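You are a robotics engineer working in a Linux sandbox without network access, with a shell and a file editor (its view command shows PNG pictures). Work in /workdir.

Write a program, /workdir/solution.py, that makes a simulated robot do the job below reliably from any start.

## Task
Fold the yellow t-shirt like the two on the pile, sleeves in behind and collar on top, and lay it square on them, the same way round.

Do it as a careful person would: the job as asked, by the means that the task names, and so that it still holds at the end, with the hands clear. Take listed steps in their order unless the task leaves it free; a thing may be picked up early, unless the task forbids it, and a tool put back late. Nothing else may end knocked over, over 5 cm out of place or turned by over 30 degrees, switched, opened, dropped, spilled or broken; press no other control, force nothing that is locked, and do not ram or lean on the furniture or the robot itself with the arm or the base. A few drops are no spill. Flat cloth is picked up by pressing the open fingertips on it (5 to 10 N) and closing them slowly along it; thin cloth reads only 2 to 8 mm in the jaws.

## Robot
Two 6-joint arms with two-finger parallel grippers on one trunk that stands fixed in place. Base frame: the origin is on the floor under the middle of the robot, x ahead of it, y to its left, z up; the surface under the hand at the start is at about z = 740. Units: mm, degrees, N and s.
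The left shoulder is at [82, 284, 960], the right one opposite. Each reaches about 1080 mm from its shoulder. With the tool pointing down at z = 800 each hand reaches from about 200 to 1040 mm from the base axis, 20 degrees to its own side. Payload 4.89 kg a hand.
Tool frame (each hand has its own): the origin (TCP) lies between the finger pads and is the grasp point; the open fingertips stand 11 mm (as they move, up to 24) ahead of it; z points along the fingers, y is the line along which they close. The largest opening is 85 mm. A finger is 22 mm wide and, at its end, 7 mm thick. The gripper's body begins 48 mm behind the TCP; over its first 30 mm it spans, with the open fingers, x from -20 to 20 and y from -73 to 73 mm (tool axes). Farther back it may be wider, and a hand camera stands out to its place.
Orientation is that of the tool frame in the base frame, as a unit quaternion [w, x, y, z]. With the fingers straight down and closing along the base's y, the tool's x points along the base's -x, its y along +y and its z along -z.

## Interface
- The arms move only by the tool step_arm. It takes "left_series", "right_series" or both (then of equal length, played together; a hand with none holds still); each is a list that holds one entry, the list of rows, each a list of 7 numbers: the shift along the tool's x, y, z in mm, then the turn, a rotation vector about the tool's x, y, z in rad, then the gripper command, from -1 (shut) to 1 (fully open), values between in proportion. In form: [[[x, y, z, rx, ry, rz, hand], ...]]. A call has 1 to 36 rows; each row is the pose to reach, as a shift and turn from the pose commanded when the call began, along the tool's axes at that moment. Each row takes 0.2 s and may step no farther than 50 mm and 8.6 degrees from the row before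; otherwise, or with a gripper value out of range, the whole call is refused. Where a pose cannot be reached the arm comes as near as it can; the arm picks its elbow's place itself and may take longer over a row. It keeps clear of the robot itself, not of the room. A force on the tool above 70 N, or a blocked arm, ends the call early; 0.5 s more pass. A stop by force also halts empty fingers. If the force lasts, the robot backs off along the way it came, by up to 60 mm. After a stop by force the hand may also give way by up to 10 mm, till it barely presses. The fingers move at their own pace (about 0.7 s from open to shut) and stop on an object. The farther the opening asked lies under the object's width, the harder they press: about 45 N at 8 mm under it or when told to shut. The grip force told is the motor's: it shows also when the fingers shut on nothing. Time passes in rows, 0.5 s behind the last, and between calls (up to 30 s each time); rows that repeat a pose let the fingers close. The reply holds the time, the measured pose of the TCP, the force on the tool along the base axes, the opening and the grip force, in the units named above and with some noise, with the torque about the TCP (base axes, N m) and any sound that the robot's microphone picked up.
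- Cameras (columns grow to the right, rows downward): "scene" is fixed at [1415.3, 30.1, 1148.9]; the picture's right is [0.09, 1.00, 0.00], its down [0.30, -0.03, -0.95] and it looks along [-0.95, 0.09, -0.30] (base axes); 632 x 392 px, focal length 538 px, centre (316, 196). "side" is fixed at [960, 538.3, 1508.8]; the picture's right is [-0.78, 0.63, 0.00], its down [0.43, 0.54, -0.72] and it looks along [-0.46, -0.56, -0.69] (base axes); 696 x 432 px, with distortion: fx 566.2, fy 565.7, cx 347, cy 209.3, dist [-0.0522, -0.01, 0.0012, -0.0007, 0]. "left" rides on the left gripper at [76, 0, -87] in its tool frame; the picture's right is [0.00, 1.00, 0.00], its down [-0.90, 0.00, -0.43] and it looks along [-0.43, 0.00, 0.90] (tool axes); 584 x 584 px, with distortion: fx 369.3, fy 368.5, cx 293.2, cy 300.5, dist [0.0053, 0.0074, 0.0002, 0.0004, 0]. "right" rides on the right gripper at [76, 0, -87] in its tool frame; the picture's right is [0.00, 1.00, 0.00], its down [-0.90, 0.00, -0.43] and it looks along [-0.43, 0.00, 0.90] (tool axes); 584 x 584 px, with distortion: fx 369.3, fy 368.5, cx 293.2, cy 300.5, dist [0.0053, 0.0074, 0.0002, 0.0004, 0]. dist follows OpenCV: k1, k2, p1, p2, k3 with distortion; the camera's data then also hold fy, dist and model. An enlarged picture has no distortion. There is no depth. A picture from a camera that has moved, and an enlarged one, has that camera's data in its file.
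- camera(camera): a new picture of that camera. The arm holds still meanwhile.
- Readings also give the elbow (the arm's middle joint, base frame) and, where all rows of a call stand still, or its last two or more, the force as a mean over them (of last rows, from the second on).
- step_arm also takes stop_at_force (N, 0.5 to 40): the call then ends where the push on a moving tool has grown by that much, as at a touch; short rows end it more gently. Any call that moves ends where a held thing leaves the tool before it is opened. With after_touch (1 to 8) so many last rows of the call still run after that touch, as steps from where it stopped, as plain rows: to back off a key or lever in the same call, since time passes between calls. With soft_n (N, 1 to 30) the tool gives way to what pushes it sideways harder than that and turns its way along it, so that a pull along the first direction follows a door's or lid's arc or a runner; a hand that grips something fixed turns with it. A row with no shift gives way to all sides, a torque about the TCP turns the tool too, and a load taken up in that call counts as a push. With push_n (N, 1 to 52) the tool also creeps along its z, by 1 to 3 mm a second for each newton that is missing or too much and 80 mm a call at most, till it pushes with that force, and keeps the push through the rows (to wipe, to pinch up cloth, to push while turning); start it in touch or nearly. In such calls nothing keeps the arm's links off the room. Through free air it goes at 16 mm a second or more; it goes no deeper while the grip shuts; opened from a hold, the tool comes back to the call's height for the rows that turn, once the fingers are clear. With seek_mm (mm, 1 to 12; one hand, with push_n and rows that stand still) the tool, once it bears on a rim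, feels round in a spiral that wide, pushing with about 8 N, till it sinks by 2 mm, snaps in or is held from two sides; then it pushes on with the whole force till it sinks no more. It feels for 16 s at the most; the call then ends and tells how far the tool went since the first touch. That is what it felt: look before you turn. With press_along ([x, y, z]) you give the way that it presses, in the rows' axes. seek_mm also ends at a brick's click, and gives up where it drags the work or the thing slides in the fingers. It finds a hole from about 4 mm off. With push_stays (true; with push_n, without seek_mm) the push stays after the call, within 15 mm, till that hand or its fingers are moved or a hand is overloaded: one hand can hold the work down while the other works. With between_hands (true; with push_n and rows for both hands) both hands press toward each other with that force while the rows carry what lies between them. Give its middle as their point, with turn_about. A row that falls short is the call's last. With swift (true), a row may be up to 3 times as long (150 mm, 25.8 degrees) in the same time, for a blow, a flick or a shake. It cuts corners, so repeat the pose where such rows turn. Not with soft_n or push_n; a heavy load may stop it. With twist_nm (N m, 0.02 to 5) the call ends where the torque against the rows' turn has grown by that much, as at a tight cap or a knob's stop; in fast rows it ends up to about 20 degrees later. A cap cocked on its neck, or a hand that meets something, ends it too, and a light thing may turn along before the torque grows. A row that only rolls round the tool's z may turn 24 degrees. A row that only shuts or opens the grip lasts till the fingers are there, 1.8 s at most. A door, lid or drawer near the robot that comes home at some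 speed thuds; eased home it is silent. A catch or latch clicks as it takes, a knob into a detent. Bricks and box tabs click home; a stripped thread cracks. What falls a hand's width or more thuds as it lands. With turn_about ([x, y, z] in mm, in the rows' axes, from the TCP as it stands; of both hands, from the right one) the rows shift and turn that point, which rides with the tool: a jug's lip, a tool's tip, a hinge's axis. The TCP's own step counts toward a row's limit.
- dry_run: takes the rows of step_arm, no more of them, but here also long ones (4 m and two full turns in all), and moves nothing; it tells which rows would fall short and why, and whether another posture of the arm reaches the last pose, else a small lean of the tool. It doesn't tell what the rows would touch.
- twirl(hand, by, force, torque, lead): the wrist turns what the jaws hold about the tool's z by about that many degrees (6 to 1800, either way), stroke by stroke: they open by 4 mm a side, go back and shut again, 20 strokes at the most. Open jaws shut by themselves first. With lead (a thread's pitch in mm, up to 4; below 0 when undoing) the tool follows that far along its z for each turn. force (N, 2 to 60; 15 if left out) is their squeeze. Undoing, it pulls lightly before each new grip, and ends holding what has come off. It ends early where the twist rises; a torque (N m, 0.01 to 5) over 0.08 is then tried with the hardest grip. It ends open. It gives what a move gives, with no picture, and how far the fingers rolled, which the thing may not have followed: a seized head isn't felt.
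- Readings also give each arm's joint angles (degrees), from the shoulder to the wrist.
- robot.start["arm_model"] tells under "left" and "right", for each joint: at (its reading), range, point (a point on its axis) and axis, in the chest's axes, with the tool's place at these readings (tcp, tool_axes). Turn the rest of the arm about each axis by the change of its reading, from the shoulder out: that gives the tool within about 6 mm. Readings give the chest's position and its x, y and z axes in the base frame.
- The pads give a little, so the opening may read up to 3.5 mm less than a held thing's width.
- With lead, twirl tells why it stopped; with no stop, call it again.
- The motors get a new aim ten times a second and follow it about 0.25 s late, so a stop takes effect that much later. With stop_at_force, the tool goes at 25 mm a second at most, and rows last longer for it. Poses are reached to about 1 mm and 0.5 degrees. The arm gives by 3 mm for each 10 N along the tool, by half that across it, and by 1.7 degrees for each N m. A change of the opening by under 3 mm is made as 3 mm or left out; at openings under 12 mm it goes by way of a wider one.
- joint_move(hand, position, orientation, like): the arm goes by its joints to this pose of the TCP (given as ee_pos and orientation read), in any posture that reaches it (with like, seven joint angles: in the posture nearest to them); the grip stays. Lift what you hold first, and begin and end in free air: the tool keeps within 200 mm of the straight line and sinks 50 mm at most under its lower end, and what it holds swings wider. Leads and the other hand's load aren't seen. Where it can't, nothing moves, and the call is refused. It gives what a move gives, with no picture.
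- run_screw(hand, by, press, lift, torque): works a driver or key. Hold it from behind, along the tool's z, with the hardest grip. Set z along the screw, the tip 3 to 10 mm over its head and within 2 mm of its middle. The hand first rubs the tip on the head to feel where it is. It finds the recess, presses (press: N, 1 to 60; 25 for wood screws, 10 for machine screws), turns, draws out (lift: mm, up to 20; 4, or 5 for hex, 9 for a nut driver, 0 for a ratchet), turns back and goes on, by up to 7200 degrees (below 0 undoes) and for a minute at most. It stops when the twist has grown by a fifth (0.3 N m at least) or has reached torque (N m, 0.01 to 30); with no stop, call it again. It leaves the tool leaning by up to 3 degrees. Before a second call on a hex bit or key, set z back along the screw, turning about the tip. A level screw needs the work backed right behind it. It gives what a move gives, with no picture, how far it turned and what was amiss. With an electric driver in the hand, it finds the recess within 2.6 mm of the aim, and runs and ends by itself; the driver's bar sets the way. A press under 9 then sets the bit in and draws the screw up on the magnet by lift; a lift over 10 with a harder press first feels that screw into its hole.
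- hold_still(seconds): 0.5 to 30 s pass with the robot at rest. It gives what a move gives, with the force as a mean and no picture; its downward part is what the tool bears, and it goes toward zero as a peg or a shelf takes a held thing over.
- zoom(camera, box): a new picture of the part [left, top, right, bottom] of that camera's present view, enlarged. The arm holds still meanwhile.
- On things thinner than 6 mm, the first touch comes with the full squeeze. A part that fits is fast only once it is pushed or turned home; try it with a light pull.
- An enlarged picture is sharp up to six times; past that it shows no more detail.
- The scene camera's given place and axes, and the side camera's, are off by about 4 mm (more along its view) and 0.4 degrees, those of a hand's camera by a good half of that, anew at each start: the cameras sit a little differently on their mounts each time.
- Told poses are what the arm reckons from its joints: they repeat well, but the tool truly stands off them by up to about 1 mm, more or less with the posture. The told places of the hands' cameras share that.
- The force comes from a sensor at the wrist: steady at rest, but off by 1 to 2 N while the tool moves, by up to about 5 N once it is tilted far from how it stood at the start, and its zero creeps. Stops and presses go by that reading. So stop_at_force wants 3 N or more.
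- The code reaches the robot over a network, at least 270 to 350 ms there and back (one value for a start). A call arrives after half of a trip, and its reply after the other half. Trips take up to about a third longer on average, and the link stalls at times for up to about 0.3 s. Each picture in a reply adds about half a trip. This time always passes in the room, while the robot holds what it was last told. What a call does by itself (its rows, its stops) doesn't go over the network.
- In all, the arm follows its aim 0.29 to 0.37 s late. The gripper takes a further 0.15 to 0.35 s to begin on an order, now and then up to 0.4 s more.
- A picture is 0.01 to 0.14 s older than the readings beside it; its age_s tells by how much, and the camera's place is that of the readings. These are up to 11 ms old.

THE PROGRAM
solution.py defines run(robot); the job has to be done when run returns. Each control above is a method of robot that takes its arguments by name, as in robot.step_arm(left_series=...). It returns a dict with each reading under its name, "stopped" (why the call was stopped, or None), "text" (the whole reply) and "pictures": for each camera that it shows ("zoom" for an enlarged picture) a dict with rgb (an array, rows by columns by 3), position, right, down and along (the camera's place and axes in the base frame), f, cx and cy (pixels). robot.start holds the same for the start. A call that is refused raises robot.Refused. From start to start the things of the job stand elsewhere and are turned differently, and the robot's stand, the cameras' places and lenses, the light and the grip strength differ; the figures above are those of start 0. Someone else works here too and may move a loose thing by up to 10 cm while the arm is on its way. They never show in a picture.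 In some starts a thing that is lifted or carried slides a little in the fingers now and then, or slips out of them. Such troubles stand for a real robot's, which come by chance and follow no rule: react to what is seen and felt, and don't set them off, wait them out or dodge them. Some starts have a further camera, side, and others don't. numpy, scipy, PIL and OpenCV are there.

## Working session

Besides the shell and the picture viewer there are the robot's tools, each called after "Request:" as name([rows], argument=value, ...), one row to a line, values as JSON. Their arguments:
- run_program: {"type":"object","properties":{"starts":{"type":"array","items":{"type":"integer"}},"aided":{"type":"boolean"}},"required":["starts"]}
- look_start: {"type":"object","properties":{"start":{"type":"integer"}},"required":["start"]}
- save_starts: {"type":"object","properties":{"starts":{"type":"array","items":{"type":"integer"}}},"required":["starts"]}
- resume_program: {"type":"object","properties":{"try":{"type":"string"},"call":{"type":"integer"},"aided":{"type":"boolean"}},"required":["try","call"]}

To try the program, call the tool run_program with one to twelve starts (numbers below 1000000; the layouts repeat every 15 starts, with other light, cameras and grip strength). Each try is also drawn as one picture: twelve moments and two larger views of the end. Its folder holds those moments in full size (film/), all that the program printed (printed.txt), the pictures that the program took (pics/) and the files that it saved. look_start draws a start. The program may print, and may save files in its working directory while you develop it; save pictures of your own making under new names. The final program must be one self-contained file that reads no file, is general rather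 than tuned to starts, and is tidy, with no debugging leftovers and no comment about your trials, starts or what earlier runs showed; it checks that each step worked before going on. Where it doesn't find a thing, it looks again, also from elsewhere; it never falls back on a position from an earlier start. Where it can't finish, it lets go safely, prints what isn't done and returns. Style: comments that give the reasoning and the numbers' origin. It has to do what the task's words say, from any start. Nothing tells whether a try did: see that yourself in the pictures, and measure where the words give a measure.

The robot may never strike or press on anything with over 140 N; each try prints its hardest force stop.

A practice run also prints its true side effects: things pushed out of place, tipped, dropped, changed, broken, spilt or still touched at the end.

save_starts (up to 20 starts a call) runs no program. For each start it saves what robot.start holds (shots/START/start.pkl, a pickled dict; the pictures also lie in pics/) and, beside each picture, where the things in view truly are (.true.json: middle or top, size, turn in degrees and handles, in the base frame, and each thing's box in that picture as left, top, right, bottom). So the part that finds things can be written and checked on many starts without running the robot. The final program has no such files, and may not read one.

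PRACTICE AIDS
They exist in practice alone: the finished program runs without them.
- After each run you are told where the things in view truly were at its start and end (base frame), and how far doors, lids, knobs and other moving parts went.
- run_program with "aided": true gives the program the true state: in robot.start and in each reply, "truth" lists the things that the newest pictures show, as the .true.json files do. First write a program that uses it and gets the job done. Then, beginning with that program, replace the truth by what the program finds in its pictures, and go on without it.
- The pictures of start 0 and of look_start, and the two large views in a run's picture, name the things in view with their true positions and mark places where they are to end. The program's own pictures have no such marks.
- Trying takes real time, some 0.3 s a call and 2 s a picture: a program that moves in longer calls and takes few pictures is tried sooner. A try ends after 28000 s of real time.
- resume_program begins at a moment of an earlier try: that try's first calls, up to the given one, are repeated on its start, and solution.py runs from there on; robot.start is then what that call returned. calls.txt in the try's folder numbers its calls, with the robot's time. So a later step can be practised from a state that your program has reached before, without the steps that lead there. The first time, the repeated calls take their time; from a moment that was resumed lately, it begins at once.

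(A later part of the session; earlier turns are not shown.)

```bash
cd /workdir; cat src/b_see.py
```

```text
# ---------------------------------------------------------------- pictures

def project(picture, points):
    """Pixel column and row of points in the base frame; far off the picture if out of view."""
    ray = points - picture["position"]
    depth = ray @ picture["along"]
    x, y = ray @ picture["right"] / np.maximum(depth, 1), ray @ picture["down"] / np.maximum(depth, 1)
    r2 = x * x + y * y
    if picture.get("dist") is not None:
        k1, k2, p1, p2, k3 = picture["dist"]
        gain = 1 + r2 * (k1 + r2 * (k2 + r2 * k3))
        x, y = (x * gain + 2 * p1 * x * y + p2 * (r2 + 2 * x * x),
                y * gain + p1 * (r2 + 2 * y * y) + 2 * p2 * x * y)
    column = np.where((depth < 1) | (r2 > 1.6), -1e4, picture["cx"] + picture["f"] * x)
    return column, picture["cy"] + picture.get("fy", picture["f"]) * y


def disc(radius):
    size = 2 * int(round(radius)) + 1
    return cv2.getStructuringElement(cv2.MORPH_ELLIPSE, (size, size))


def morph(mask, operation, radius):
    return cv2.morphologyEx(mask.astype(np.uint8), operation, disc(radius)) > 0


def largest(mask):
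    labels, count = ndimage.label(mask)
    return labels == 1 + np.argmax(np.bincount(labels.ravel())[1:]) if count else mask


def is_yellow(rgb):
    """Yellow has much more of both red and green than of blue. Grey things in warm light come up
    to 25 levels; glare leaves the shirt only 45, but is brighter than they are."""
    warm = np.minimum(rgb[..., 0], rgb[..., 1])
    least = np.interp(warm, (0, 120, 215, 245), (5, 36, 40, 28))
    return (warm - rgb[..., 2] > least) & (rgb[..., 0] > 0.93 * rgb[..., 1])


def is_red(rgb):
    """Red, with green and blue about level: that leaves out wood and the shirt's orange print."""
    red, green, blue = np.moveaxis(rgb, -1, 0)
    return (red > 1.3 * np.maximum(green, blue) + 10) & (green - blue < 0.17 * red)


def greenness(rgb):
    """Levels of green over a mix of red and blue that a warm or cold cast leaves alone: 20 to 40
    on the table, also in glare, and under 8 on a grey floor."""
    return rgb[..., 1] - 0.6 * rgb[..., 0] - 0.4 * rgb[..., 2]


class Grid:
    """A level raster, seen from above with the base's x up and its y to the left."""

    def __init__(self, centre, half, cell):
        self.cell = cell
        self.corner = np.asarray(centre[:2]) + half
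        self.shape = tuple(np.ceil(2 * (half + np.zeros(2)) / cell).astype(int))
        self.xy = self.place(np.stack(np.indices(self.shape), -1))

    def place(self, cells):
        return self.corner - np.asarray(cells) * self.cell

    def read(self, raster, xy, outside=0.0):
        cells = (self.corner - np.asarray(xy)) / self.cell
        values = ndimage.map_coordinates(raster, cells.reshape(-1, 2).T, output=float, order=1, cval=outside)
        return values.reshape(cells.shape[:-1])

    def view(self, picture, z):
        """The picture thrown on this raster at height z, and where it shows that level."""
        column, row = project(picture, np.dstack([self.xy, np.full(self.shape, z)]))
        maps = column.astype(np.float32), row.astype(np.float32)
        rgb = cv2.remap(picture["rgb"].astype(np.float32), *maps, cv2.INTER_LINEAR)
        return rgb, cv2.remap(picture["clear"], *maps, cv2.INTER_NEAREST) > 0

    def depth(self, mask):
        """Signed distance to the mask's edge in mm, above 0 inside."""
        inside = cv2.distanceTransform(np.pad(mask, 1).astype(np.uint8), cv2.DIST_L2, 5)[1:-1, 1:-1]
        outside = cv2.distanceTransform((~mask).astype(np.uint8), cv2.DIST_L2, 5)
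        return self.cell * np.where(mask, inside - 0.5, 0.5 - outside)

    def outline(self, mask, step=2.0):
        """The mask's outer edge, anticlockwise from above, as points `step` mm apart."""
        found = cv2.findContours(mask.astype(np.uint8), cv2.RETR_EXTERNAL, cv2.CHAIN_APPROX_NONE)[0]
        line = self.place(max(found, key=len)[:, 0, ::-1])
        line = ndimage.gaussian_filter1d(line, 1.2, axis=0, mode="wrap")
        if np.sum(line[:, 0] * np.roll(line[:, 1], -1) - line[:, 1] * np.roll(line[:, 0], -1)) < 0:
            line = line[::-1]
        line = np.vstack([line, line[:1]])
        run = np.r_[0, np.cumsum(norm(np.diff(line, axis=0)))]
        return np.stack([np.interp(np.arange(0, run[-1], step), run, line[:, k]) for k in (0, 1)], 1)


def clear_of_robot(picture, pos, rot, opening, other_links):
    """The pixels of a hand's picture that neither its own fingers nor the other arm cover."""
    clear = np.ones(picture["rgb"].shape[:2], np.uint8)
    half = opening / 2

    def blank(points):
        column, row = project({**picture, "dist": None}, points)
        pixels = np.stack([column, row], 1)[column > -9e3]
        if len(pixels) > 2:
            cv2.fillConvexPoly(clear, cv2.convexHull(pixels.astype(np.int32)), 0)

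    # Each finger's pad and its links, and the palm, as boxes in the tool frame with 3 mm to spare.
    boxes = [((-22, 22), (-40, 40), (-75, -44))]
    for side in (-1, 1):
        boxes.append(((-14, 14), (side * (half - 3), side * (half + 13)), (-30, tip_ahead(opening) + 3)))
        boxes.append(((-17, 19), (side * (half - 12), side * (half + 34)), (-60, tip_ahead(opening) - 36)))
    for box in boxes:
        blank(pos + np.array(list(itertools.product(*box))) @ rot.T)
    ball = np.array([unit(vec(*v)) for v in itertools.product((-1, 0, 1), repeat=3)])
    for start, end, radius in other_links.values():
        for first, second in itertools.pairwise(np.linspace(start, end, 6)):
            blank(np.vstack([first + ball * (radius + 25), second + ball * (radius + 25)]))
    return clear


def fit_line(points):
    """A point on the best line, its way (first point to last) and the points' RMS distance."""
    middle = points.mean(0)
    along = np.linalg.svd(points - middle, full_matrices=False)[2][0]
    along = along * np.sign(along @ (points[-1] - points[0]) + 1e-9)
    return middle, along, float(np.std((points - middle) @ left_of(along)))


class Frame:
    """A garment's own axes: u across it to the left, v along it towards the collar."""

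    def __init__(self, origin, axis):
        self.origin, self.axis, self.across = np.asarray(origin, float), unit(axis), left_of(unit(axis))

    def at(self, u, v):
        return self.origin + np.multiply.outer(u, self.across) + np.multiply.outer(v, self.axis)

    def place(self, uv):
        return self.origin + uv @ np.array([self.across, self.axis])

    def own(self, xy):
        return (xy - self.origin) @ self.across, (xy - self.origin) @ self.axis


class Grip:
    """A place to pinch: the fingers come down around xy and close along `across`, while their
    middle moves by `shift` that way."""

    def __init__(self, xy, across, opening, shift=0.0, merit=0.0):
        self.xy, self.across, self.opening, self.shift, self.merit = xy, unit(across), opening, shift, merit
        self.end = xy + shift * self.across

    def reversed(self):
        """The same grip with the fingers' places swapped."""
        return Grip(self.xy, -self.across, self.opening, -self.shift, self.merit)

    def fingers(self):
        return self.xy + np.outer((-1, 1), self.across) * (self.opening / 2 + 4)


def edge_grip(edge, inward, bite, outside=12.0):
    """One finger pins the cloth `bite` mm inside its edge and stays there, so that nothing is
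    dragged; the other comes along the table from outside and turns the edge up against it."""
    opening = bite + outside
    return Grip(edge + (bite - opening / 2) * inward, inward, opening, shift=opening / 2)


class Cloth:
    """The yellow shirt's outline at height z: what no picture shows to be anything else."""

    def __init__(self, grid, pictures, z):
        views = [grid.view(picture, z) for picture in pictures]
        self.grid, self.picture, (self.rgb, seen) = grid, pictures[0], views[0]
        yellow = np.all([is_yellow(rgb) | ~shown for rgb, shown in views], 0) & seen
        self.mask = ndimage.binary_fill_holes(largest(morph(yellow, cv2.MORPH_OPEN, 1)))
        self.area = self.mask.sum() * grid.cell ** 2
        # Even a tight heap covers a hand's breadth squared.
        self.found = self.area > 100 ** 2
        if self.found:
            self.centre = grid.xy[self.mask].mean(0)
            self.edge = grid.outline(self.mask)
            self.depth = grid.depth(self.mask)
            rim = morph(self.mask, cv2.MORPH_DILATE, 2) & ~self.mask
            self.whole = (rim & ~seen).sum() < 10 and not (self.mask[[0, -1]].any() or self.mask[:, [0, -1]].any())

    def inside(self, xy):
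        return self.grid.read(self.depth, xy, -99.0)

    def stretch(self, start, end):
        """The outline between two of its point numbers, going anticlockwise."""
        return self.edge[np.arange(start, start + (end - start) % len(self.edge) + 1) % len(self.edge)]

    def joins(self, first, second):
        """Whether the outline keeps within 40 mm of the straight line between two places on the cloth."""
        start, end = (norm(self.edge - xy).argmin() for xy in (first, second))
        part = min(self.stretch(start, end), self.stretch(end, start), key=len)
        aside = (part - first) @ left_of(unit(second - first))
        return abs(aside).max() < 40 and fit_line(part)[2] < 5

    def corners(self, arm=36.0, sharper=128.0):
        """Point numbers of the outline's outward corners, as measured over `arm` mm to each side."""
        steps = int(arm / 2)
        before, after = self.edge - np.roll(self.edge, steps, 0), np.roll(self.edge, -steps, 0) - self.edge
        bend = np.degrees(np.arctan2(before[:, 0] * after[:, 1] - before[:, 1] * after[:, 0], dot(before, after)))
        peak = bend == ndimage.maximum_filter1d(bend, 2 * steps + 1, mode="wrap")
        return np.flatnonzero(peak & (bend > 180 - sharper))

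    def ends(self, usable):
        """Grips on the parts that stick out, with more merit the narrower they are. Each is as near
        its part's tip as is `usable`, for the tip may hang over the table's edge."""
        before, after = np.roll(self.edge, 33, 0), np.roll(self.edge, -33, 0)
        out = self.edge - (before + after) / 2
        convex = out[:, 0] * (after - before)[:, 1] > out[:, 1] * (after - before)[:, 0]
        # 66 mm along the outline to each side: 0 on a straight edge, 0.3 at a square corner and
        # 0.6 at the end of a sleeve.
        narrow = ndimage.gaussian_filter1d(np.where(convex, 1 - norm(after - before) / 132, 0), 2, mode="wrap")
        grips = []
        for k in np.flatnonzero((narrow == ndimage.maximum_filter1d(narrow, 41, mode="wrap")) & (narrow > 0.08)):
            for depth, twist in itertools.product((22, 32, 42, 54, 66), (90, 65, 115)):
                xy, across = self.edge[k] - depth * unit(out[k]), way(bearing(-out[k]) + twist)
                # Where the cloth goes on, it may be another part's: that finger stays close.
                runs = vec(self.run(xy, across), self.run(xy, -across))
                to_left, to_right = np.where(runs < 30, runs, 16)
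                grip = Grip(xy + across * (to_left - to_right) / 2, across,
                            max(to_left + to_right + 16, 48), merit=narrow[k])
                if usable(grip):
                    grips.append(grip)
                    break
        return grips

    def run(self, start, direction):
        """How far the cloth goes on unbroken from a point along a direction."""
        return float(np.argmin(self.inside(start + np.outer(np.arange(600.0), direction)) > 0))

    def reach(self, start, direction):
        """How far the cloth goes from a point along a direction; 0 if there is none that way."""
        run = np.arange(0, 600.0)
        on = np.flatnonzero(self.inside(start + np.outer(run, direction)) > 0)
        return float(run[on[-1]]) if len(on) else 0.0

    def sides(self, frame, heights):
        """How far the cloth reaches from a frame's axis at these v: to the left, and to the right."""
        return np.array([[self.reach(frame.at(0, v), side * frame.across) for v in heights] for side in (1, -1)])

    def follow(self, frame, u, v):
        """The frame moved so that its points (u, v) lie on this outline, and the mean mm left."""
        def moved(change):
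            return Frame(frame.origin + change[:2], way(bearing(frame.axis) + change[2]))

        fits = [optimize.least_squares(lambda change: self.inside(moved(change).at(u, v)), (x, y, 0.0),
                                       loss="soft_l1", f_scale=2, x_scale=(4, 4, 1))
                for x, y in itertools.product((0.1, -70, 70), repeat=2)]
        best = min(fits, key=lambda fit: abs(fit.fun).mean() + 0.01 * norm(fit.x))
        return moved(best.x), abs(best.fun).mean()

    def oblong(self, axis):
        """The frame in the middle of a folded shirt, square to its sides, and its width and length."""
        frame = Frame(self.centre, axis)
        for _ in range(2):
            heights = np.linspace(-0.36, 0.3, 12) * np.ptp(frame.own(self.edge)[1])
            left, right = self.sides(frame, heights)
            middle, along, _ = fit_line(frame.at((left - right) / 2, heights))
            frame = Frame(middle, along)
        fold = -np.median([self.run(frame.at(u, 0), -frame.axis) for u in range(-60, 61, 30)])
        end = frame.own(self.edge)[1].max()
        return Frame(frame.at(0, (fold + end) / 2), frame.axis), np.median(left + right), end - fold

    def creases(self, zone):
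        """The area of the dark lines in a zone, in square mm. A crease's shadow is a tenth darker than
        the cloth on both sides of it; the red channel doesn't show the orange print."""
        light = np.log(cv2.GaussianBlur(self.rgb[..., 0], (0, 0), 1.5 / self.grid.cell) + 1)
        lines = cv2.morphologyEx(light, cv2.MORPH_BLACKHAT, disc(9 / self.grid.cell))
        return (zone & (self.depth > 12) & (lines > 0.1)).sum() * self.grid.cell ** 2

    def shows_print(self, xy):
        """Whether the front's print, an orange disc 40 mm wide, shows within 50 mm of xy. It has
        far less green than the cloth all round it, but as much red, which a shadow has not."""
        red, green = self.rgb[..., 0], self.rgb[..., 1]
        near = (norm(self.grid.xy - xy) < 50) & (self.depth > 25)

        def spot_and_ring(values):
            spot = cv2.GaussianBlur(values, (0, 0), 6 / self.grid.cell)
            steps = [34 / self.grid.cell * way(angle) for angle in range(0, 360, 45)]
            return spot, np.array([ndimage.shift(spot, step, order=0, mode="nearest") for step in steps])

        share, shares = spot_and_ring(green / (red + 1))
        light, lights = spot_and_ring(red)
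        return bool((near & (share < np.sort(shares, 0)[1] - 0.06) & (light > 0.9 * np.median(lights, 0))).any())


class Hem:
    """A straight edge between two square corners, with the side seams that run up from them."""

    def __init__(self, cloth, start, end):
        edge = cloth.stretch(start, end)
        self.line = fit_line(edge[8:-8])
        # The outline runs anticlockwise: down the left seam, along the hem and up the right seam.
        self.seams = {1: fit_line(cloth.stretch(start - 75, start - 10)[::-1]),
                      -1: fit_line(cloth.stretch(end + 10, end + 75))}
        self.corner = {1: edge[0], -1: edge[-1]}
        axis = unit(self.seams[1][1] + self.seams[-1][1])
        self.frame = Frame((edge[0] + edge[-1]) / 2, axis)
        self.width = (self.seams[1][0] - self.seams[-1][0]) @ self.frame.across
        splay = abs(wrap(bearing(self.seams[1][1]) - bearing(self.seams[-1][1])))
        skew = abs(wrap(bearing(axis) - bearing(left_of(self.line[1]))))
        crooked = self.line[2] + self.seams[1][2] + self.seams[-1][2]
        # About 1 for a shirt that lies open, and over 3 for the chance edges of a heap.
        self.fault = splay / 15 + skew / 15 + crooked / 7


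def find_hem(cloth, least, most):
    """The pair of corners between `least` and `most` mm apart that looks most like a hem, if any does."""
    hems = []
    for start, end in itertools.permutations(cloth.corners(), 2):
        chord = norm(cloth.edge[start] - cloth.edge[end])
        if least < chord < most and 2 * len(cloth.stretch(start, end)) < 1.25 * chord:
            hems.append(Hem(cloth, start, end))
    return min((hem for hem in hems if hem.fault < 2.6), key=lambda hem: hem.fault, default=None)


class Pile:
    """The top shirt of the pile: its middle, its size and the way to its collar."""

    def __init__(self, grid, picture, top):
        rgb, seen = grid.view(picture, top - 6)      # its rounded rim makes the outline
        mask = ndimage.binary_fill_holes(largest(morph(is_red(rgb) & seen, cv2.MORPH_OPEN, 2)))
        self.found = mask.sum() * grid.cell ** 2 > 120 ** 2
        if not self.found:
            return
        self.top = top
        self.whole = not (morph(mask, cv2.MORPH_DILATE, 3) & ~seen).any()
        middle, size, angle = cv2.minAreaRect(grid.outline(mask).astype(np.float32))
        self.width, self.length = sorted(size)
        frame = Frame(middle, way(angle + (0 if size[0] > size[1] else 90)))
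        # The neckband's seams are the only dark lines well inside the outline.
        light = rgb.sum(-1)
        lines = np.clip(cv2.GaussianBlur(light, (0, 0), 8 / grid.cell) - cv2.GaussianBlur(light, (0, 0), 1), 4, None)
        u, v = frame.own(grid.xy)
        band = (grid.depth(mask) > 10) & (abs(u) < self.width / 3) & (abs(v) > self.length / 5)
        self.contrast = lines[band & (v > 0)].mean() / lines[band & (v < 0)].mean()
        self.frame = Frame(middle, frame.axis * (1 if self.contrast > 1 else -1))

    def distance(self, xy):
        """Mm outside the pile; the shirt underneath may stand out by 12."""
        u, v = self.frame.own(xy)
        du, dv = abs(u) - self.width / 2 - 12, abs(v) - self.length / 2 - 12
        return np.hypot(np.maximum(du, 0), np.maximum(dv, 0)) + np.minimum(np.maximum(du, dv), 0)
```

```bash
cd /workdir; cat src/c_move.py; cat src/a_geom.py
```

```text
# ---------------------------------------------------------------- moving

# A pose is seven numbers: the point of the shut fingertips, the yaw (at 0 the fingers close along
# y and the camera is behind them), the way in which the fingers lean from straight down (x and y,
# in degrees) and the opening.
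XY, TIP, Z, YAW, LEAN, OPENING = slice(0, 2), slice(0, 3), 2, 3, slice(4, 6), 6
SHUT_TIP = tip_ahead(12.0)
STRIDE, SWING = 48.0, 8.2                    # mm and degrees a row, just inside the robot's limits
EXTRA_LEANS = np.array(sorted(np.arange(-60, 80, 1.5), key=abs))


def pose(xy, z, yaw, opening, lean=(0, 0)):
    return np.r_[xy[:2], z, yaw, lean, opening].astype(float)


def altered(base, xy=None, z=None, yaw=None, lean=None, opening=None):
    new = base.copy()
    for part, value in ((XY, xy), (Z, z), (YAW, yaw), (LEAN, lean), (OPENING, opening)):
        if value is not None:
            new[part] = value
    return new


def tilt(lean):
    return Rotation.from_rotvec(np.radians(lean) @ np.array([[0, -1, 0], [1, 0, 0]])).as_matrix()


def tool(poses):
    """The TCP and the tool's axes for a pose, or for an array of poses."""
    rot = tilt(poses[..., LEAN]) @ turn(UP, poses[..., YAW]) @ TOOL_DOWN
    return poses[..., TIP] - SHUT_TIP * rot[..., 2], rot


def other(hand):
    return HANDS[hand == HANDS[0]]


class Hands:
    """Plans and plays the rows of both arms, and keeps the poses that were last commanded."""

    def __init__(self, robot):
        self.robot, self.read = robot, robot.start
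        chest = np.array(robot.start["chest position"])
        self.arm = {hand: Arm(robot.start["arm_model"][hand], chest) for hand in HANDS}
        self.at = {hand: pose((0, 0), 0, 0, self.width(hand)) for hand in HANDS}
        self.ground = lambda xy: TABLE
        self.reserve = 0.0
        self.adopt(HANDS)

    @contextlib.contextmanager
    def keeping(self, reserve):
        """Plan with so many mm in reserve: for later steps, as things never lie quite as foreseen."""
        self.reserve, before = reserve, self.reserve
        try:
            yield
        finally:
            self.reserve = before

    def width(self, hand):
        return self.read[hand + "_grip_width"]

    def force(self, hand):
        return np.array(self.read[hand + "_contact_force"])

    def holds(self, hand):
        """Shut fingers read 0 when empty, and about 2 mm on the least bit of cloth."""
        return self.at[hand][OPENING] == 0 and self.width(hand) > 0.7

    def measured(self, hand):
        rot = Rotation.from_quat(np.roll(self.read[hand + "_orientation"], -1)).as_matrix()
        lean = unit(rot[:2, 2]) * np.degrees(np.arccos(np.clip(-rot[2, 2], -1, 1)))
        tip = self.read[hand + "_ee_pos"] + SHUT_TIP * rot[:, 2]
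        before = self.at[hand]
        yaw = before[YAW] + wrap(bearing(-(tilt(lean).T @ rot)[:, 0]) - before[YAW])
        return pose(tip, tip[2], yaw, before[OPENING], lean)

    def adopt(self, hands):
        for hand in hands:
            self.at[hand] = self.measured(hand)

    def settle(self):
        """At rest in free air the readings tell the commanded poses exactly."""
        self.read = self.robot.hold_still(seconds=0.5)
        self.adopt(HANDS)

    def links(self, hand, poses):
        return self.arm[hand].solve(*tool(poses))[0]

    def yaw_for(self, hand, xy, yaw):
        """The same yaw, counted from the middle of the wrist's range at that place."""
        middle = bearing(xy - self.arm[hand].base[:2])
        return middle + wrap(yaw - middle)

    def can(self, hand, poses):
        """Whether the arm reaches these poses with the camera, palm and wrist off the ground."""
        pos, rot = tool(poses)
        good = self.arm[hand].spare(pos, rot) > MARGIN + self.reserve
        for point, radius in ((CAMERA, 36), (vec(0, 50, -70), 30), (vec(0, -50, -70), 30), (vec(0, 0, -150), 65)):
            place = pos + rot @ point
            good &= place[..., 2] - radius > self.ground(place[..., :2])
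        return good

    def within_reach(self, hand, poses):
        """The poses, leant no more than needed. Pointing the fingers away from the arm's base
        adds up to 150 mm of reach; pointing them at it keeps the wrist off the arm itself."""
        poses = np.array(poses)
        for k in np.flatnonzero(~self.can(hand, poses)):
            trials = np.tile(poses[k], (len(EXTRA_LEANS), 1))
            trials[:, LEAN] += np.outer(EXTRA_LEANS, unit(poses[k, XY] - self.arm[hand].base[:2]))
            good = self.can(hand, trials) & (norm(trials[:, LEAN]) < 75)
            if not good.any():
                return None
            poses[k] = trials[good.argmax()]
        return poses

    def fit(self, ways):
        """A quick test: whether both hands can be at their waypoints, pair by pair."""
        poses = [self.within_reach(hand, ways[hand]) for hand in HANDS]
        return (all(line is not None for line in poses)
                and between_arms(*map(self.links, HANDS, poses)).min() > self.reserve / 2)

    def rows(self, ways, stride=STRIDE):
        """Rows that take the hands through their waypoints in step, or None if they can't."""
        ways = {hand: self.within_reach(hand, way_) for hand, way_ in ways.items()}
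        if any(way_ is None for way_ in ways.values()):
            return None
        rows = {hand: [self.at[hand]] for hand in ways}
        for goals in zip(*ways.values(), strict=True):
            count = 1
            while True:
                legs, longest = {}, 0
                for hand, goal in zip(ways, goals):
                    legs[hand] = self.within_reach(hand, np.linspace(rows[hand][-1], goal, count + 1)[1:])
                    if legs[hand] is None or count > 200:
                        return None
                    legs[hand][:, OPENING] = goal[OPENING]
                    pos, rot = tool(np.vstack([rows[hand][-1], legs[hand]]))
                    swing = Rotation.from_matrix(rot[:-1].transpose(0, 2, 1) @ rot[1:]).magnitude()
                    longest = max(longest, norm(np.diff(pos, axis=0)).max() / stride, np.degrees(swing).max() / SWING)
                if longest <= 1:
                    break
                count = max(count + 1, int(count * min(longest, 3 if count > 1 else 99)))
            for hand in ways:
                rows[hand] += list(legs[hand])
        rows = {hand: np.array(line) for hand, line in rows.items()}
        if len(rows) == 2:
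            clearance = between_arms(*(self.links(hand, rows[hand]) for hand in rows))
            # Arms that stand too near each other may still move apart.
            if clearance.min() < min(0, clearance[0] - 1):
                return None
        return {hand: line[1:] for hand, line in rows.items()}

    def move(self, ways, stride=STRIDE, **options):
        """Play waypoints. True if a stop that the options ask for came; any other is a Mishap."""
        rows = self.rows(ways, stride)
        if rows is None:
            raise Mishap("a pose is out of reach")
        if len(rows) == 1:
            self.make_way(*rows, self.links(*rows, *rows.values()))
        held = [hand for hand in HANDS if self.holds(hand)]
        for first in range(0, len(next(iter(rows.values()))), 36):
            series = {}
            for hand in rows:
                part = rows[hand][first:first + 36]
                (pos0, rot0), (pos, rot) = tool(self.at[hand]), tool(part)
                series[hand + "_series"] = [np.column_stack([
                    (pos - pos0) @ rot0, Rotation.from_matrix(rot0.T @ rot).as_rotvec(),
                    np.clip(2 * part[:, OPENING] / WIDE - 1, -1, 1)]).tolist()]
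                self.at[hand] = part[-1].copy()
            try:
                self.read = self.robot.step_arm(**series, **options)
            except self.robot.Refused as refusal:
                # A call that was broken off may have been played in part.
                self.read = {**self.robot.hold_still(seconds=0.5), "stopped": str(refusal)}
            # The arm is up to 4 mm from its aim as a fast call ends, and gives 0.3 mm a newton.
            short = any(norm(self.measured(hand)[TIP] - self.at[hand][TIP]) > 9 + 0.4 * norm(self.force(hand))
                        for hand in rows)
            if self.read["stopped"] or short:
                self.adopt(rows)
                for hand in rows:
                    self.at[hand][OPENING] = self.width(hand) if self.width(hand) > 16 else 0
                if "stop_at_force" in options and self.read["stopped"] and all(map(self.holds, held)):
                    return True
                raise Mishap(self.read["stopped"] or "an arm fell short")
        if any(self.at[hand][OPENING] == 0 and not self.holds(hand) for hand in held):
            raise Mishap("the cloth slipped out")
        return False

    def way_out(self, hand, links):
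        """Where the other hand has to be, to be clear of these links of this hand's arm: no farther
        out than it must go. None if there is no such place."""
        idle = other(hand)
        now, base = self.at[idle], self.arm[idle].base
        if between_arms(links, self.links(idle, now)).min() > 25:
            return now
        rests = [pose((x, base[1] + np.sign(base[1]) * y), max(now[Z], TABLE + 380), 0, now[OPENING])
                 for y in (-200, -80, 40, 160, 280) for x in (420, 560)]
        room = [min(between_arms(links, self.links(idle, rest)).min(), 60) for rest in rests]
        return next((rests[k] for k in np.argsort(-np.array(room), kind="stable")
                     if room[k] > 5 and self.rows({idle: [rests[k]], hand: [self.at[hand]]})), None)

    def make_way(self, hand, links):
        rest = self.way_out(hand, links)
        if rest is None:
            raise Mishap("the arms are in each other's way")
        if rest is not self.at[other(hand)]:
            self.move({other(hand): [rest], hand: [self.at[hand]]})

    def strain(self, hand, waypoints):
        """A measure of how ill these waypoints suit a hand: the rows that they take, and the
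        degrees of lean that its reach adds to them. Infinite if it can't go through them."""
        rows = self.rows({hand: waypoints})
        if rows is None or self.way_out(hand, self.links(hand, rows[hand])) is None:
            return np.inf
        added = self.within_reach(hand, waypoints)[:, LEAN] - np.array(waypoints)[:, LEAN]
        return len(rows[hand]) + norm(added).max() + norm(waypoints[0][LEAN])

    def picture(self, hand):
        picture = dict(self.robot.camera(camera=hand)["pictures"][hand])
        picture["clear"] = clear_of_robot(picture, *tool(self.at[hand]), self.width(hand),
                                          self.links(other(hand), self.at[other(hand)]))
        return picture

    def viewpoint(self, hand, target, eye):
        """The pose with the camera at `eye`. The fingers hide one side of its picture, so the
        target goes 11 degrees to the other side, in the middle of what is left."""
        slant = target[:2] - eye[:2]
        lean = unit(slant) * np.degrees(np.arctan2(norm(slant), eye[2] - target[2]))
        poses = np.array([pose((0, 0), 0, yaw, WIDE, lean - (CAMERA_LEAN - 11) * way(yaw))
                          for yaw in (0, bearing(eye[:2] - self.arm[hand].base[:2]))])
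        pos, rot = tool(poses)
        poses[:, TIP] = eye - pos - rot @ CAMERA
        return next(iter(poses[self.can(hand, poses)]), None)

    def look(self, target, height, aside=(0, 0), hands=HANDS):
        """A picture of the target from `height` above it, as straight down as an arm can take it."""
        for back, hand in itertools.product((0, 50, -50, 100, -100, 160, 230, 300, 400), hands):
            eye = target + lift(aside + back * unit(self.arm[hand].base[:2] - target[:2]), height)
            goal = self.viewpoint(hand, target, eye)
            if goal is not None and self.strain(hand, [goal]) < np.inf:
                links = {**self.links(hand, goal), "sight": (target, eye - 200 * UP, 0.33 * height)}
                if self.way_out(hand, links) is not None:
                    self.make_way(hand, links)
                self.move({hand: [goal]})
                self.settle()
                return self.picture(hand)
        raise Mishap("no arm can look there")

    def feel(self, hand, xy, about):
        """The height of what lies under xy, felt with the open fingers, which give the most."""
        above = about + 30
        start = self.pinch_pose(hand, xy, above, 0, WIDE)
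        if start is None:
            return None
        self.move({hand: [altered(start, z=start[Z] + 80), start]})
        touched = self.move({hand: [altered(start, z=start[Z] - 55)]}, stop_at_force=3)
        end = self.at[hand]
        height = above + end[Z] - start[Z] - 0.3 * self.force(hand)[2]
        self.move({hand: [altered(end, z=end[Z] + 120)]})
        return height if touched else None

    def pinch_pose(self, hand, xy, level, yaw, opening, lean=0):
        """The pose with both open fingertips on `level`, leant beyond `lean` by as little as the
        arm needs, and if possible only about the line between them."""
        yaw = self.yaw_for(hand, xy, yaw)
        leans = sorted(itertools.product(np.arange(-38, 39, 2), (0, -3, 3, -6, 6)),
                       key=lambda pair: abs(pair[0]) + 6 * abs(pair[1]))
        poses = np.array([pose(xy, level, yaw, opening, lean + a * way(yaw) + b * way(yaw + 90)) for a, b in leans])
        poses = self.on_tips(poses, opening)
        raised = poses + pose((0, 0), 40, 0, 0)
        return next(iter(poses[self.can(hand, poses) & self.can(hand, raised)]), None)

    @staticmethod
    def on_tips(poses, opening):
        """Shift poses so that it is the lowest corner of the opened fingers that has their height."""
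        poses, rot = poses.copy(), tool(poses)[1]
        poses[..., TIP] += (SHUT_TIP - tip_ahead(max(opening, 12))) * rot[..., 2]
        poses[..., Z] += 11 * abs(rot[..., 2, 0]) + opening / 2 * abs(rot[..., 2, 1])
        poses[..., OPENING] = opening
        return poses

    def pinch_way(self, hand, grip, level, flip, lean=0):
        """Waypoints that come down open and close along the ground in seven steps, following the
        fingertips' arc; None if out of reach. `flip` turns the hand round, by 0 or 180 degrees."""
        down = self.pinch_pose(hand, grip.xy, level, bearing(grip.across) - 90 + flip, grip.opening, lean)
        if down is None:
            return None
        waypoints = [altered(down, z=down[Z] + rise) for rise in (100, 42, 14, 0, -0.1)]
        orders = [*np.linspace(grip.opening, 6, 8)[1:], 0, 0, 0]
        # The fingers begin about a row after the arm, which therefore goes by the order before.
        # It keeps creeping, for a row that only shuts would wait until the fingers met.
        for k, (order, opening) in enumerate(zip(orders, [grip.opening, *np.maximum(orders, 6)])):
            xy = grip.xy + grip.shift * (1 - opening / grip.opening) * grip.across
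            waypoints.append(altered(self.on_tips(altered(down, xy=xy, z=level + 0.05 * k), opening), opening=order))
        return waypoints

    def pinch(self, ways):
        try:
            self.move(ways)
        except Mishap:
            # A stop that comes as the fingers meet does no harm.
            if any(self.at[hand][Z] > way_[-1][Z] + 25 for hand, way_ in ways.items()):
                raise
        if not all(map(self.holds, ways)):
            raise Mishap("a pinch missed the cloth")

    def let_go(self, hand):
        free = altered(self.at[hand], z=self.at[hand][Z] + 8, opening=36)
        self.move({hand: [altered(free, opening=self.at[hand][OPENING]), free,
                          altered(free, z=max(free[Z], TABLE + 150))]})
import contextlib
import functools
import itertools

import cv2
import numpy as np
from scipy import ndimage, optimize
from scipy.spatial.transform import Rotation

HANDS = ("left", "right")
UP = np.array([0.0, 0.0, 1.0])
TOOL_DOWN = np.diag([-1.0, 1.0, -1.0])       # fingers down, closing along the base's y
CAMERA = np.array([76.0, 0.0, -87.0])        # a hand's camera, in its tool frame
CAMERA_LEAN = 25.6                           # degrees from the tool's z to that camera's axis
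WIDE = 85.0                                  # the largest opening
TABLE = 740.0                                # the table top, as the task gives it; it is felt later
# The robot stops the axis of each of these parts so far from an arm's thick links, and from its beam.
ARM_BERTH = {"gripper": 132, "camera": 115, "flange": 168, "wrist": 152}
BEAM_BERTH = {"gripper": 105, "camera": 85, "flange": 110, "wrist": 110}
MARGIN = 6.0                                 # mm kept from every limit: the arm model's own error


class Mishap(Exception):
    """A step went wrong, but the job can go on from a new look."""


class GiveUp(Exception):
    """The job can't go on; the text says why."""


# ---------------------------------------------------------------- geometry

def vec(*values):
    return np.array(values, float)


def norm(v):
    return np.linalg.norm(v, axis=-1)


def unit(v):
    return v / (norm(v) + 1e-9)


def dot(a, b):
    return (a * b).sum(-1)


def lift(xy, z):
    return vec(xy[0], xy[1], z)


def way(degrees):
    return vec(np.cos(np.radians(degrees)), np.sin(np.radians(degrees)))


def bearing(v):
    return np.degrees(np.arctan2(v[1], v[0]))


def left_of(v):
    return vec(-v[1], v[0])


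def wrap(degrees):
    return (degrees + 180) % 360 - 180


def turn(axis, degrees):
    """Rotation matrix about an axis; a stack of them for an array of angles."""
    return Rotation.from_rotvec(np.multiply.outer(np.radians(degrees), axis)).as_matrix()


def tip_ahead(opening):
    """How far the fingertips stand ahead of the TCP. They swing on 57 mm links, from 11 mm
    when open to 24 mm when shut."""
    return np.sqrt(57.0 ** 2 - (opening / 2 - 6) ** 2) - 32.8


def gap(a0, a1, b0, b1):
    """Distance between the segments a0-a1 and b0-b1 (also for arrays of segments)."""
    da, db, off = a1 - a0, b1 - b0, a0 - b0
    aa, bb, ab = dot(da, da) + 1e-9, dot(db, db) + 1e-9, dot(da, db)
    ao, bo = dot(da, off), dot(db, off)
    s = np.clip((ab * bo - ao * bb) / (aa * bb - ab * ab + 1e-9), 0, 1)
    t = np.clip((ab * s + bo) / bb, 0, 1)
    s = np.clip((ab * t - ao) / aa, 0, 1)
    return norm(off + da * s[..., None] - db * t[..., None])


class Arm:
    """One arm's kinematics in closed form, elbow up, with the lengths of robot.start's model."""

    def __init__(self, model, chest):
        points, axes = np.array(model["point"]), np.array(model["axis"])
        normal = axes[1]
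        upper, fore = points[3] - points[1], points[4] - points[3]
        self.base = chest + points[0]
        self.upper = norm(upper - normal * (upper @ normal))
        self.fore = norm(fore - normal * (fore @ normal))
        step = (points[6] - points[5]) @ axes[5]
        wrist = points[5] + axes[5] * step
        self.wrist_link = abs(step)
        self.hand_link = norm(np.array(model["tcp"]) - wrist)
        self.offset = (wrist - points[0]) @ normal

    def solve(self, pos, rot):
        """The links as (end, end, radius), and the mm to spare before a joint's limit."""
        wrist = pos - self.hand_link * rot[..., 2]
        out = wrist - self.base
        radius = norm(out[..., :2])
        head = np.arctan2(out[..., 1], out[..., 0]) - np.arcsin(np.clip(self.offset / radius, -1, 1))
        ahead = np.stack([np.cos(head), np.sin(head), 0 * head], -1)
        aside = np.cross(UP, ahead)
        link = np.cross(rot[..., 2], aside)
        link /= norm(link)[..., None] + 1e-9
        bend = wrist - self.wrist_link * link
        fore_end = bend - self.offset * aside
        level, up = dot(fore_end - self.base, ahead), (fore_end - self.base)[..., 2]
        span = np.hypot(level, up)
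        rise = np.arctan2(up, level) + np.arccos(np.clip(
            (self.upper ** 2 + span ** 2 - self.fore ** 2) / (2 * self.upper * span), -1, 1))
        elbow = self.base + self.upper * (ahead * np.cos(rise)[..., None] + UP * np.sin(rise)[..., None])
        roll = np.degrees(np.arctan2(dot(rot[..., 1], link), -dot(rot[..., 0], link)))
        base, shoulder = self.base + 0 * wrist, self.base + self.offset * aside
        flange, camera = pos - 130 * rot[..., 2], pos + rot @ CAMERA
        links = {"foot": (base - 162 * UP, base, 80), "shoulder": (base, shoulder, 80),
                 "upper": (shoulder, elbow + self.offset * aside, 80), "fore": (elbow, fore_end, 65),
                 "bend": (fore_end, bend, 55), "wrist": (bend, wrist, 58), "flange": (wrist, flange, 60),
                 "gripper": (flange, pos - 25 * rot[..., 2], 48), "camera": (camera, camera, 30)}
        # Short of a straight elbow, of a wrist over the first axis, of an upper arm leant far
        # back and of the last joint's 175 degrees; a degree counts as 3 mm.
        spare = np.min([self.upper + self.fore - 10 - span, span - 160, radius - 150,
                        3 * (138 - np.degrees(rise)), 3 * (168 - abs(roll))], 0)
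        return links, spare

    def spare(self, pos, rot):
        """Mm to spare at this pose; below 0 the arm would stop short of it."""
        links, spare = self.solve(pos, rot)
        # The front edge of the beam that carries both arms.
        beam = [vec(self.base[0] + 60, y, self.base[2] - 192) + 0 * pos for y in (-600, 600)]
        for part, berth in BEAM_BERTH.items():
            spare = np.minimum(spare, gap(*links[part][:2], *beam) - berth)
        return np.minimum(spare, hand_to_arm(links, links))


def hand_to_arm(hand, arm):
    """Mm to spare between one arm's hand and wrist and the thick links of the same or the other arm."""
    return np.min([gap(*hand[part][:2], *arm[link][:2]) - berth
                   for part, berth in ARM_BERTH.items() for link in ("foot", "shoulder", "upper")], 0)


def between_arms(first, second):
    """Mm to spare between two arms' links."""
    return np.min([gap(a0, a1, b0, b1) - ra - rb for a0, a1, ra in first.values() for b0, b1, rb in second.values()]
                  + [hand_to_arm(first, second) - MARGIN, hand_to_arm(second, first) - MARGIN], 0)
```

```bash
cd /workdir; cat my/d17.py my/d25.py my/pk.py; ls runs/018_start50 runs/018_start50/pics | head -60
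```

```text
"""per start: strip before hem fold, package, result; rectified at same scale"""
exec(open('/workdir/my/off.py').read()); import re,ast
run,starts=sys.argv[1],sys.argv[2].split(','); k=float(sys.argv[3]); cols=int(sys.argv[4]); ims=[]
def rect(p,F,z,v0,v1,W=135,flip=1):
    u,v=np.meshgrid(np.arange(W,-W,-1/k)*flip,np.arange(v1,v0,-1/k)); xy=F.origin+u[...,None]*F.across+v[...,None]*F.axis; c,r=project(p,np.dstack([xy,np.full(u.shape,z)]))
    im=cv2.remap(bgr(p['rgb']),c.astype('f4'),r.astype('f4'),cv2.INTER_CUBIC); g=im.astype('f4'); return np.clip(g+1.2*(g-cv2.GaussianBlur(g,(0,0),6*k))-25,0,255).astype('u1')
for s in starts:
    d=f'/workdir/runs/{run}_start{s}/'; last=None; col={}; pile=None
    for l in open(d+'log.txt'):
        if l.startswith('pic'): last=l.split()[1]
        m=re.match(r'(fold_sides|fold_hem|see_pile|survey) (\[.*?\]) (\S+)',l)
        if m:
            F=Frame(ast.literal_eval(m[2]),way(float(m[3])))
            if m[1]=='fold_sides': col[0]=rect(load(d+last+'.pkl')[0],F,748.,-235,235)
            elif m[1]=='fold_hem': col[1]=rect(load(d+last+'.pkl')[0],F,755.,-135,135)
            else: pile=F
        if l.startswith('fault'): col[2]=rect(load(d+last+'.pkl')[0],pile,800.,-135,135,flip=-1)
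    if len(col)==3:
        im=np.vstack([col[i] for i in range(3)]); text(im,s); ims.append(im)
ims+=[ims[0]*0]*(-len(ims)%cols); cv2.imwrite('/workdir/my/v.png',np.vstack([np.hstack(ims[i:i+cols]) for i in range(0,len(ims),cols)]))
"""top-down views in fixed base window: d25.py RUN start regex cols size cx cy half"""
exec(open('/workdir/my/off.py').read()); import re
run,starts,rx,cols,size=sys.argv[1],sys.argv[2].split(','),sys.argv[3],int(sys.argv[4]),int(sys.argv[5]); c=vec(*map(float,sys.argv[6:8])); half=float(sys.argv[8]); ims=[]
for s in starts:
    for f in sorted(glob.glob(f'/workdir/runs/{run}_start{s}/p*.pkl')):
        n=f.split('/')[-1][:-4]
        if not re.search(rx,n): continue
        p,t,_=load(f); g=Grid(c,half,2*half/size); im=bgr(g.view(p,742.)[0].astype('u1'))[:size,:size].copy()
        for k in range(-1200,1300,100):
            for j in range(0,1300,100): cv2.circle(im,px(g,vec(j,k)),1 if k%500 or j%500 else 3,(0,0,0),-1)
        for r in(927,1030): cv2.circle(im,px(g,vec(60,420)),int(r/g.cell),(255,0,0),1)
        text(im,s+' '+n); ims.append(im)
ims+=[ims[0]*0]*(-len(ims)%cols); cv2.imwrite('/workdir/my/v.png',np.vstack([np.hstack(ims[i:i+cols]) for i in range(0,len(ims),cols)]))
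"""sheet of pictures cropped about the yellow blob: pk.py RUN starts regex cols size [last]"""
exec(open('/workdir/my/off.py').read()); import re
run,starts,rx,cols,size=sys.argv[1],sys.argv[2].split(','),sys.argv[3],int(sys.argv[4]),int(sys.argv[5]); ims=[]
for s in starts:
    fs=[f for f in sorted(glob.glob(f'/workdir/runs/{run}_start{s}/p*.pkl')) if re.search(rx,f.split('/')[-1])]
    if len(sys.argv)>6: fs=fs[-int(sys.argv[6]):]
    for f in fs:
        p,t,d=load(f); rgb=p['rgb']; m=largest(morph(is_yellow(rgb.astype(float))&(p['clear']>0),cv2.MORPH_OPEN,2))
        if m.sum()<50: m[:]=1
        y,x=np.nonzero(m); c=np.array([(x.min()+x.max())/2,(y.min()+y.max())/2]); h=max(np.ptp(x),np.ptp(y))*.5+22
        k=size/(2*h); im=cv2.warpAffine(bgr(rgb),np.array([[k,0,size/2-k*c[0]],[0,k,size/2-k*c[1]]]),(size,size),flags=cv2.INTER_CUBIC); text(im,s+' '+f.split('/')[-1][:-4]); ims.append(im)
ims+=[ims[0]*0]*(-len(ims)%cols); cv2.imwrite('/workdir/my/v.png',np.vstack([np.hstack(ims[i:i+cols]) for i in range(0,len(ims),cols)]))
runs/018_start50:
calls.txt
film
film.png
log.txt
p01_s.pkl
p02_s.pkl
p03_s.pkl
p04_s.pkl
p05_s.pkl
p06_s.pkl
p07_o.pkl
p08_o.pkl
p09_o.pkl
p10_o.pkl
p11_o.pkl
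p12_f.pkl
p13_f.pkl
p14_half.pkl
p15_st.pkl
p16_st.pkl
p17_st.pkl
p18_back.pkl
p19_back.pkl
p20_back.pkl
p21_o.pkl
p22_back.pkl
p23_o.pkl
p24_o.pkl
p25_o.pkl
p26_o.pkl
p27_o.pkl
p28_o.pkl
p29_o.pkl
p30_o.pkl
pics
printed.txt
solution.py

runs/018_start50/pics:
000_left.json
000_left.png
000_right.json
000_right.png
000_scene.json
000_scene.png
000_side.json
000_side.png
003_left.json
003_left.png
004_right.json
004_right.png
008_left.json
008_left.png
009_right.json
009_right.png
013_right.json
013_right.png
021_right.json
021_right.png
```

```bash
cd /workdir; rm -f my/v.png; python my/pk.py 018 50 "p09|p11|p13|p14|p16|p17|p19|p20" 4 440; grep "^fault" runs/018_start50/log.txt | cut -c170-400
```

```text
.0 pile [778.0, -250.0] -113.0
```

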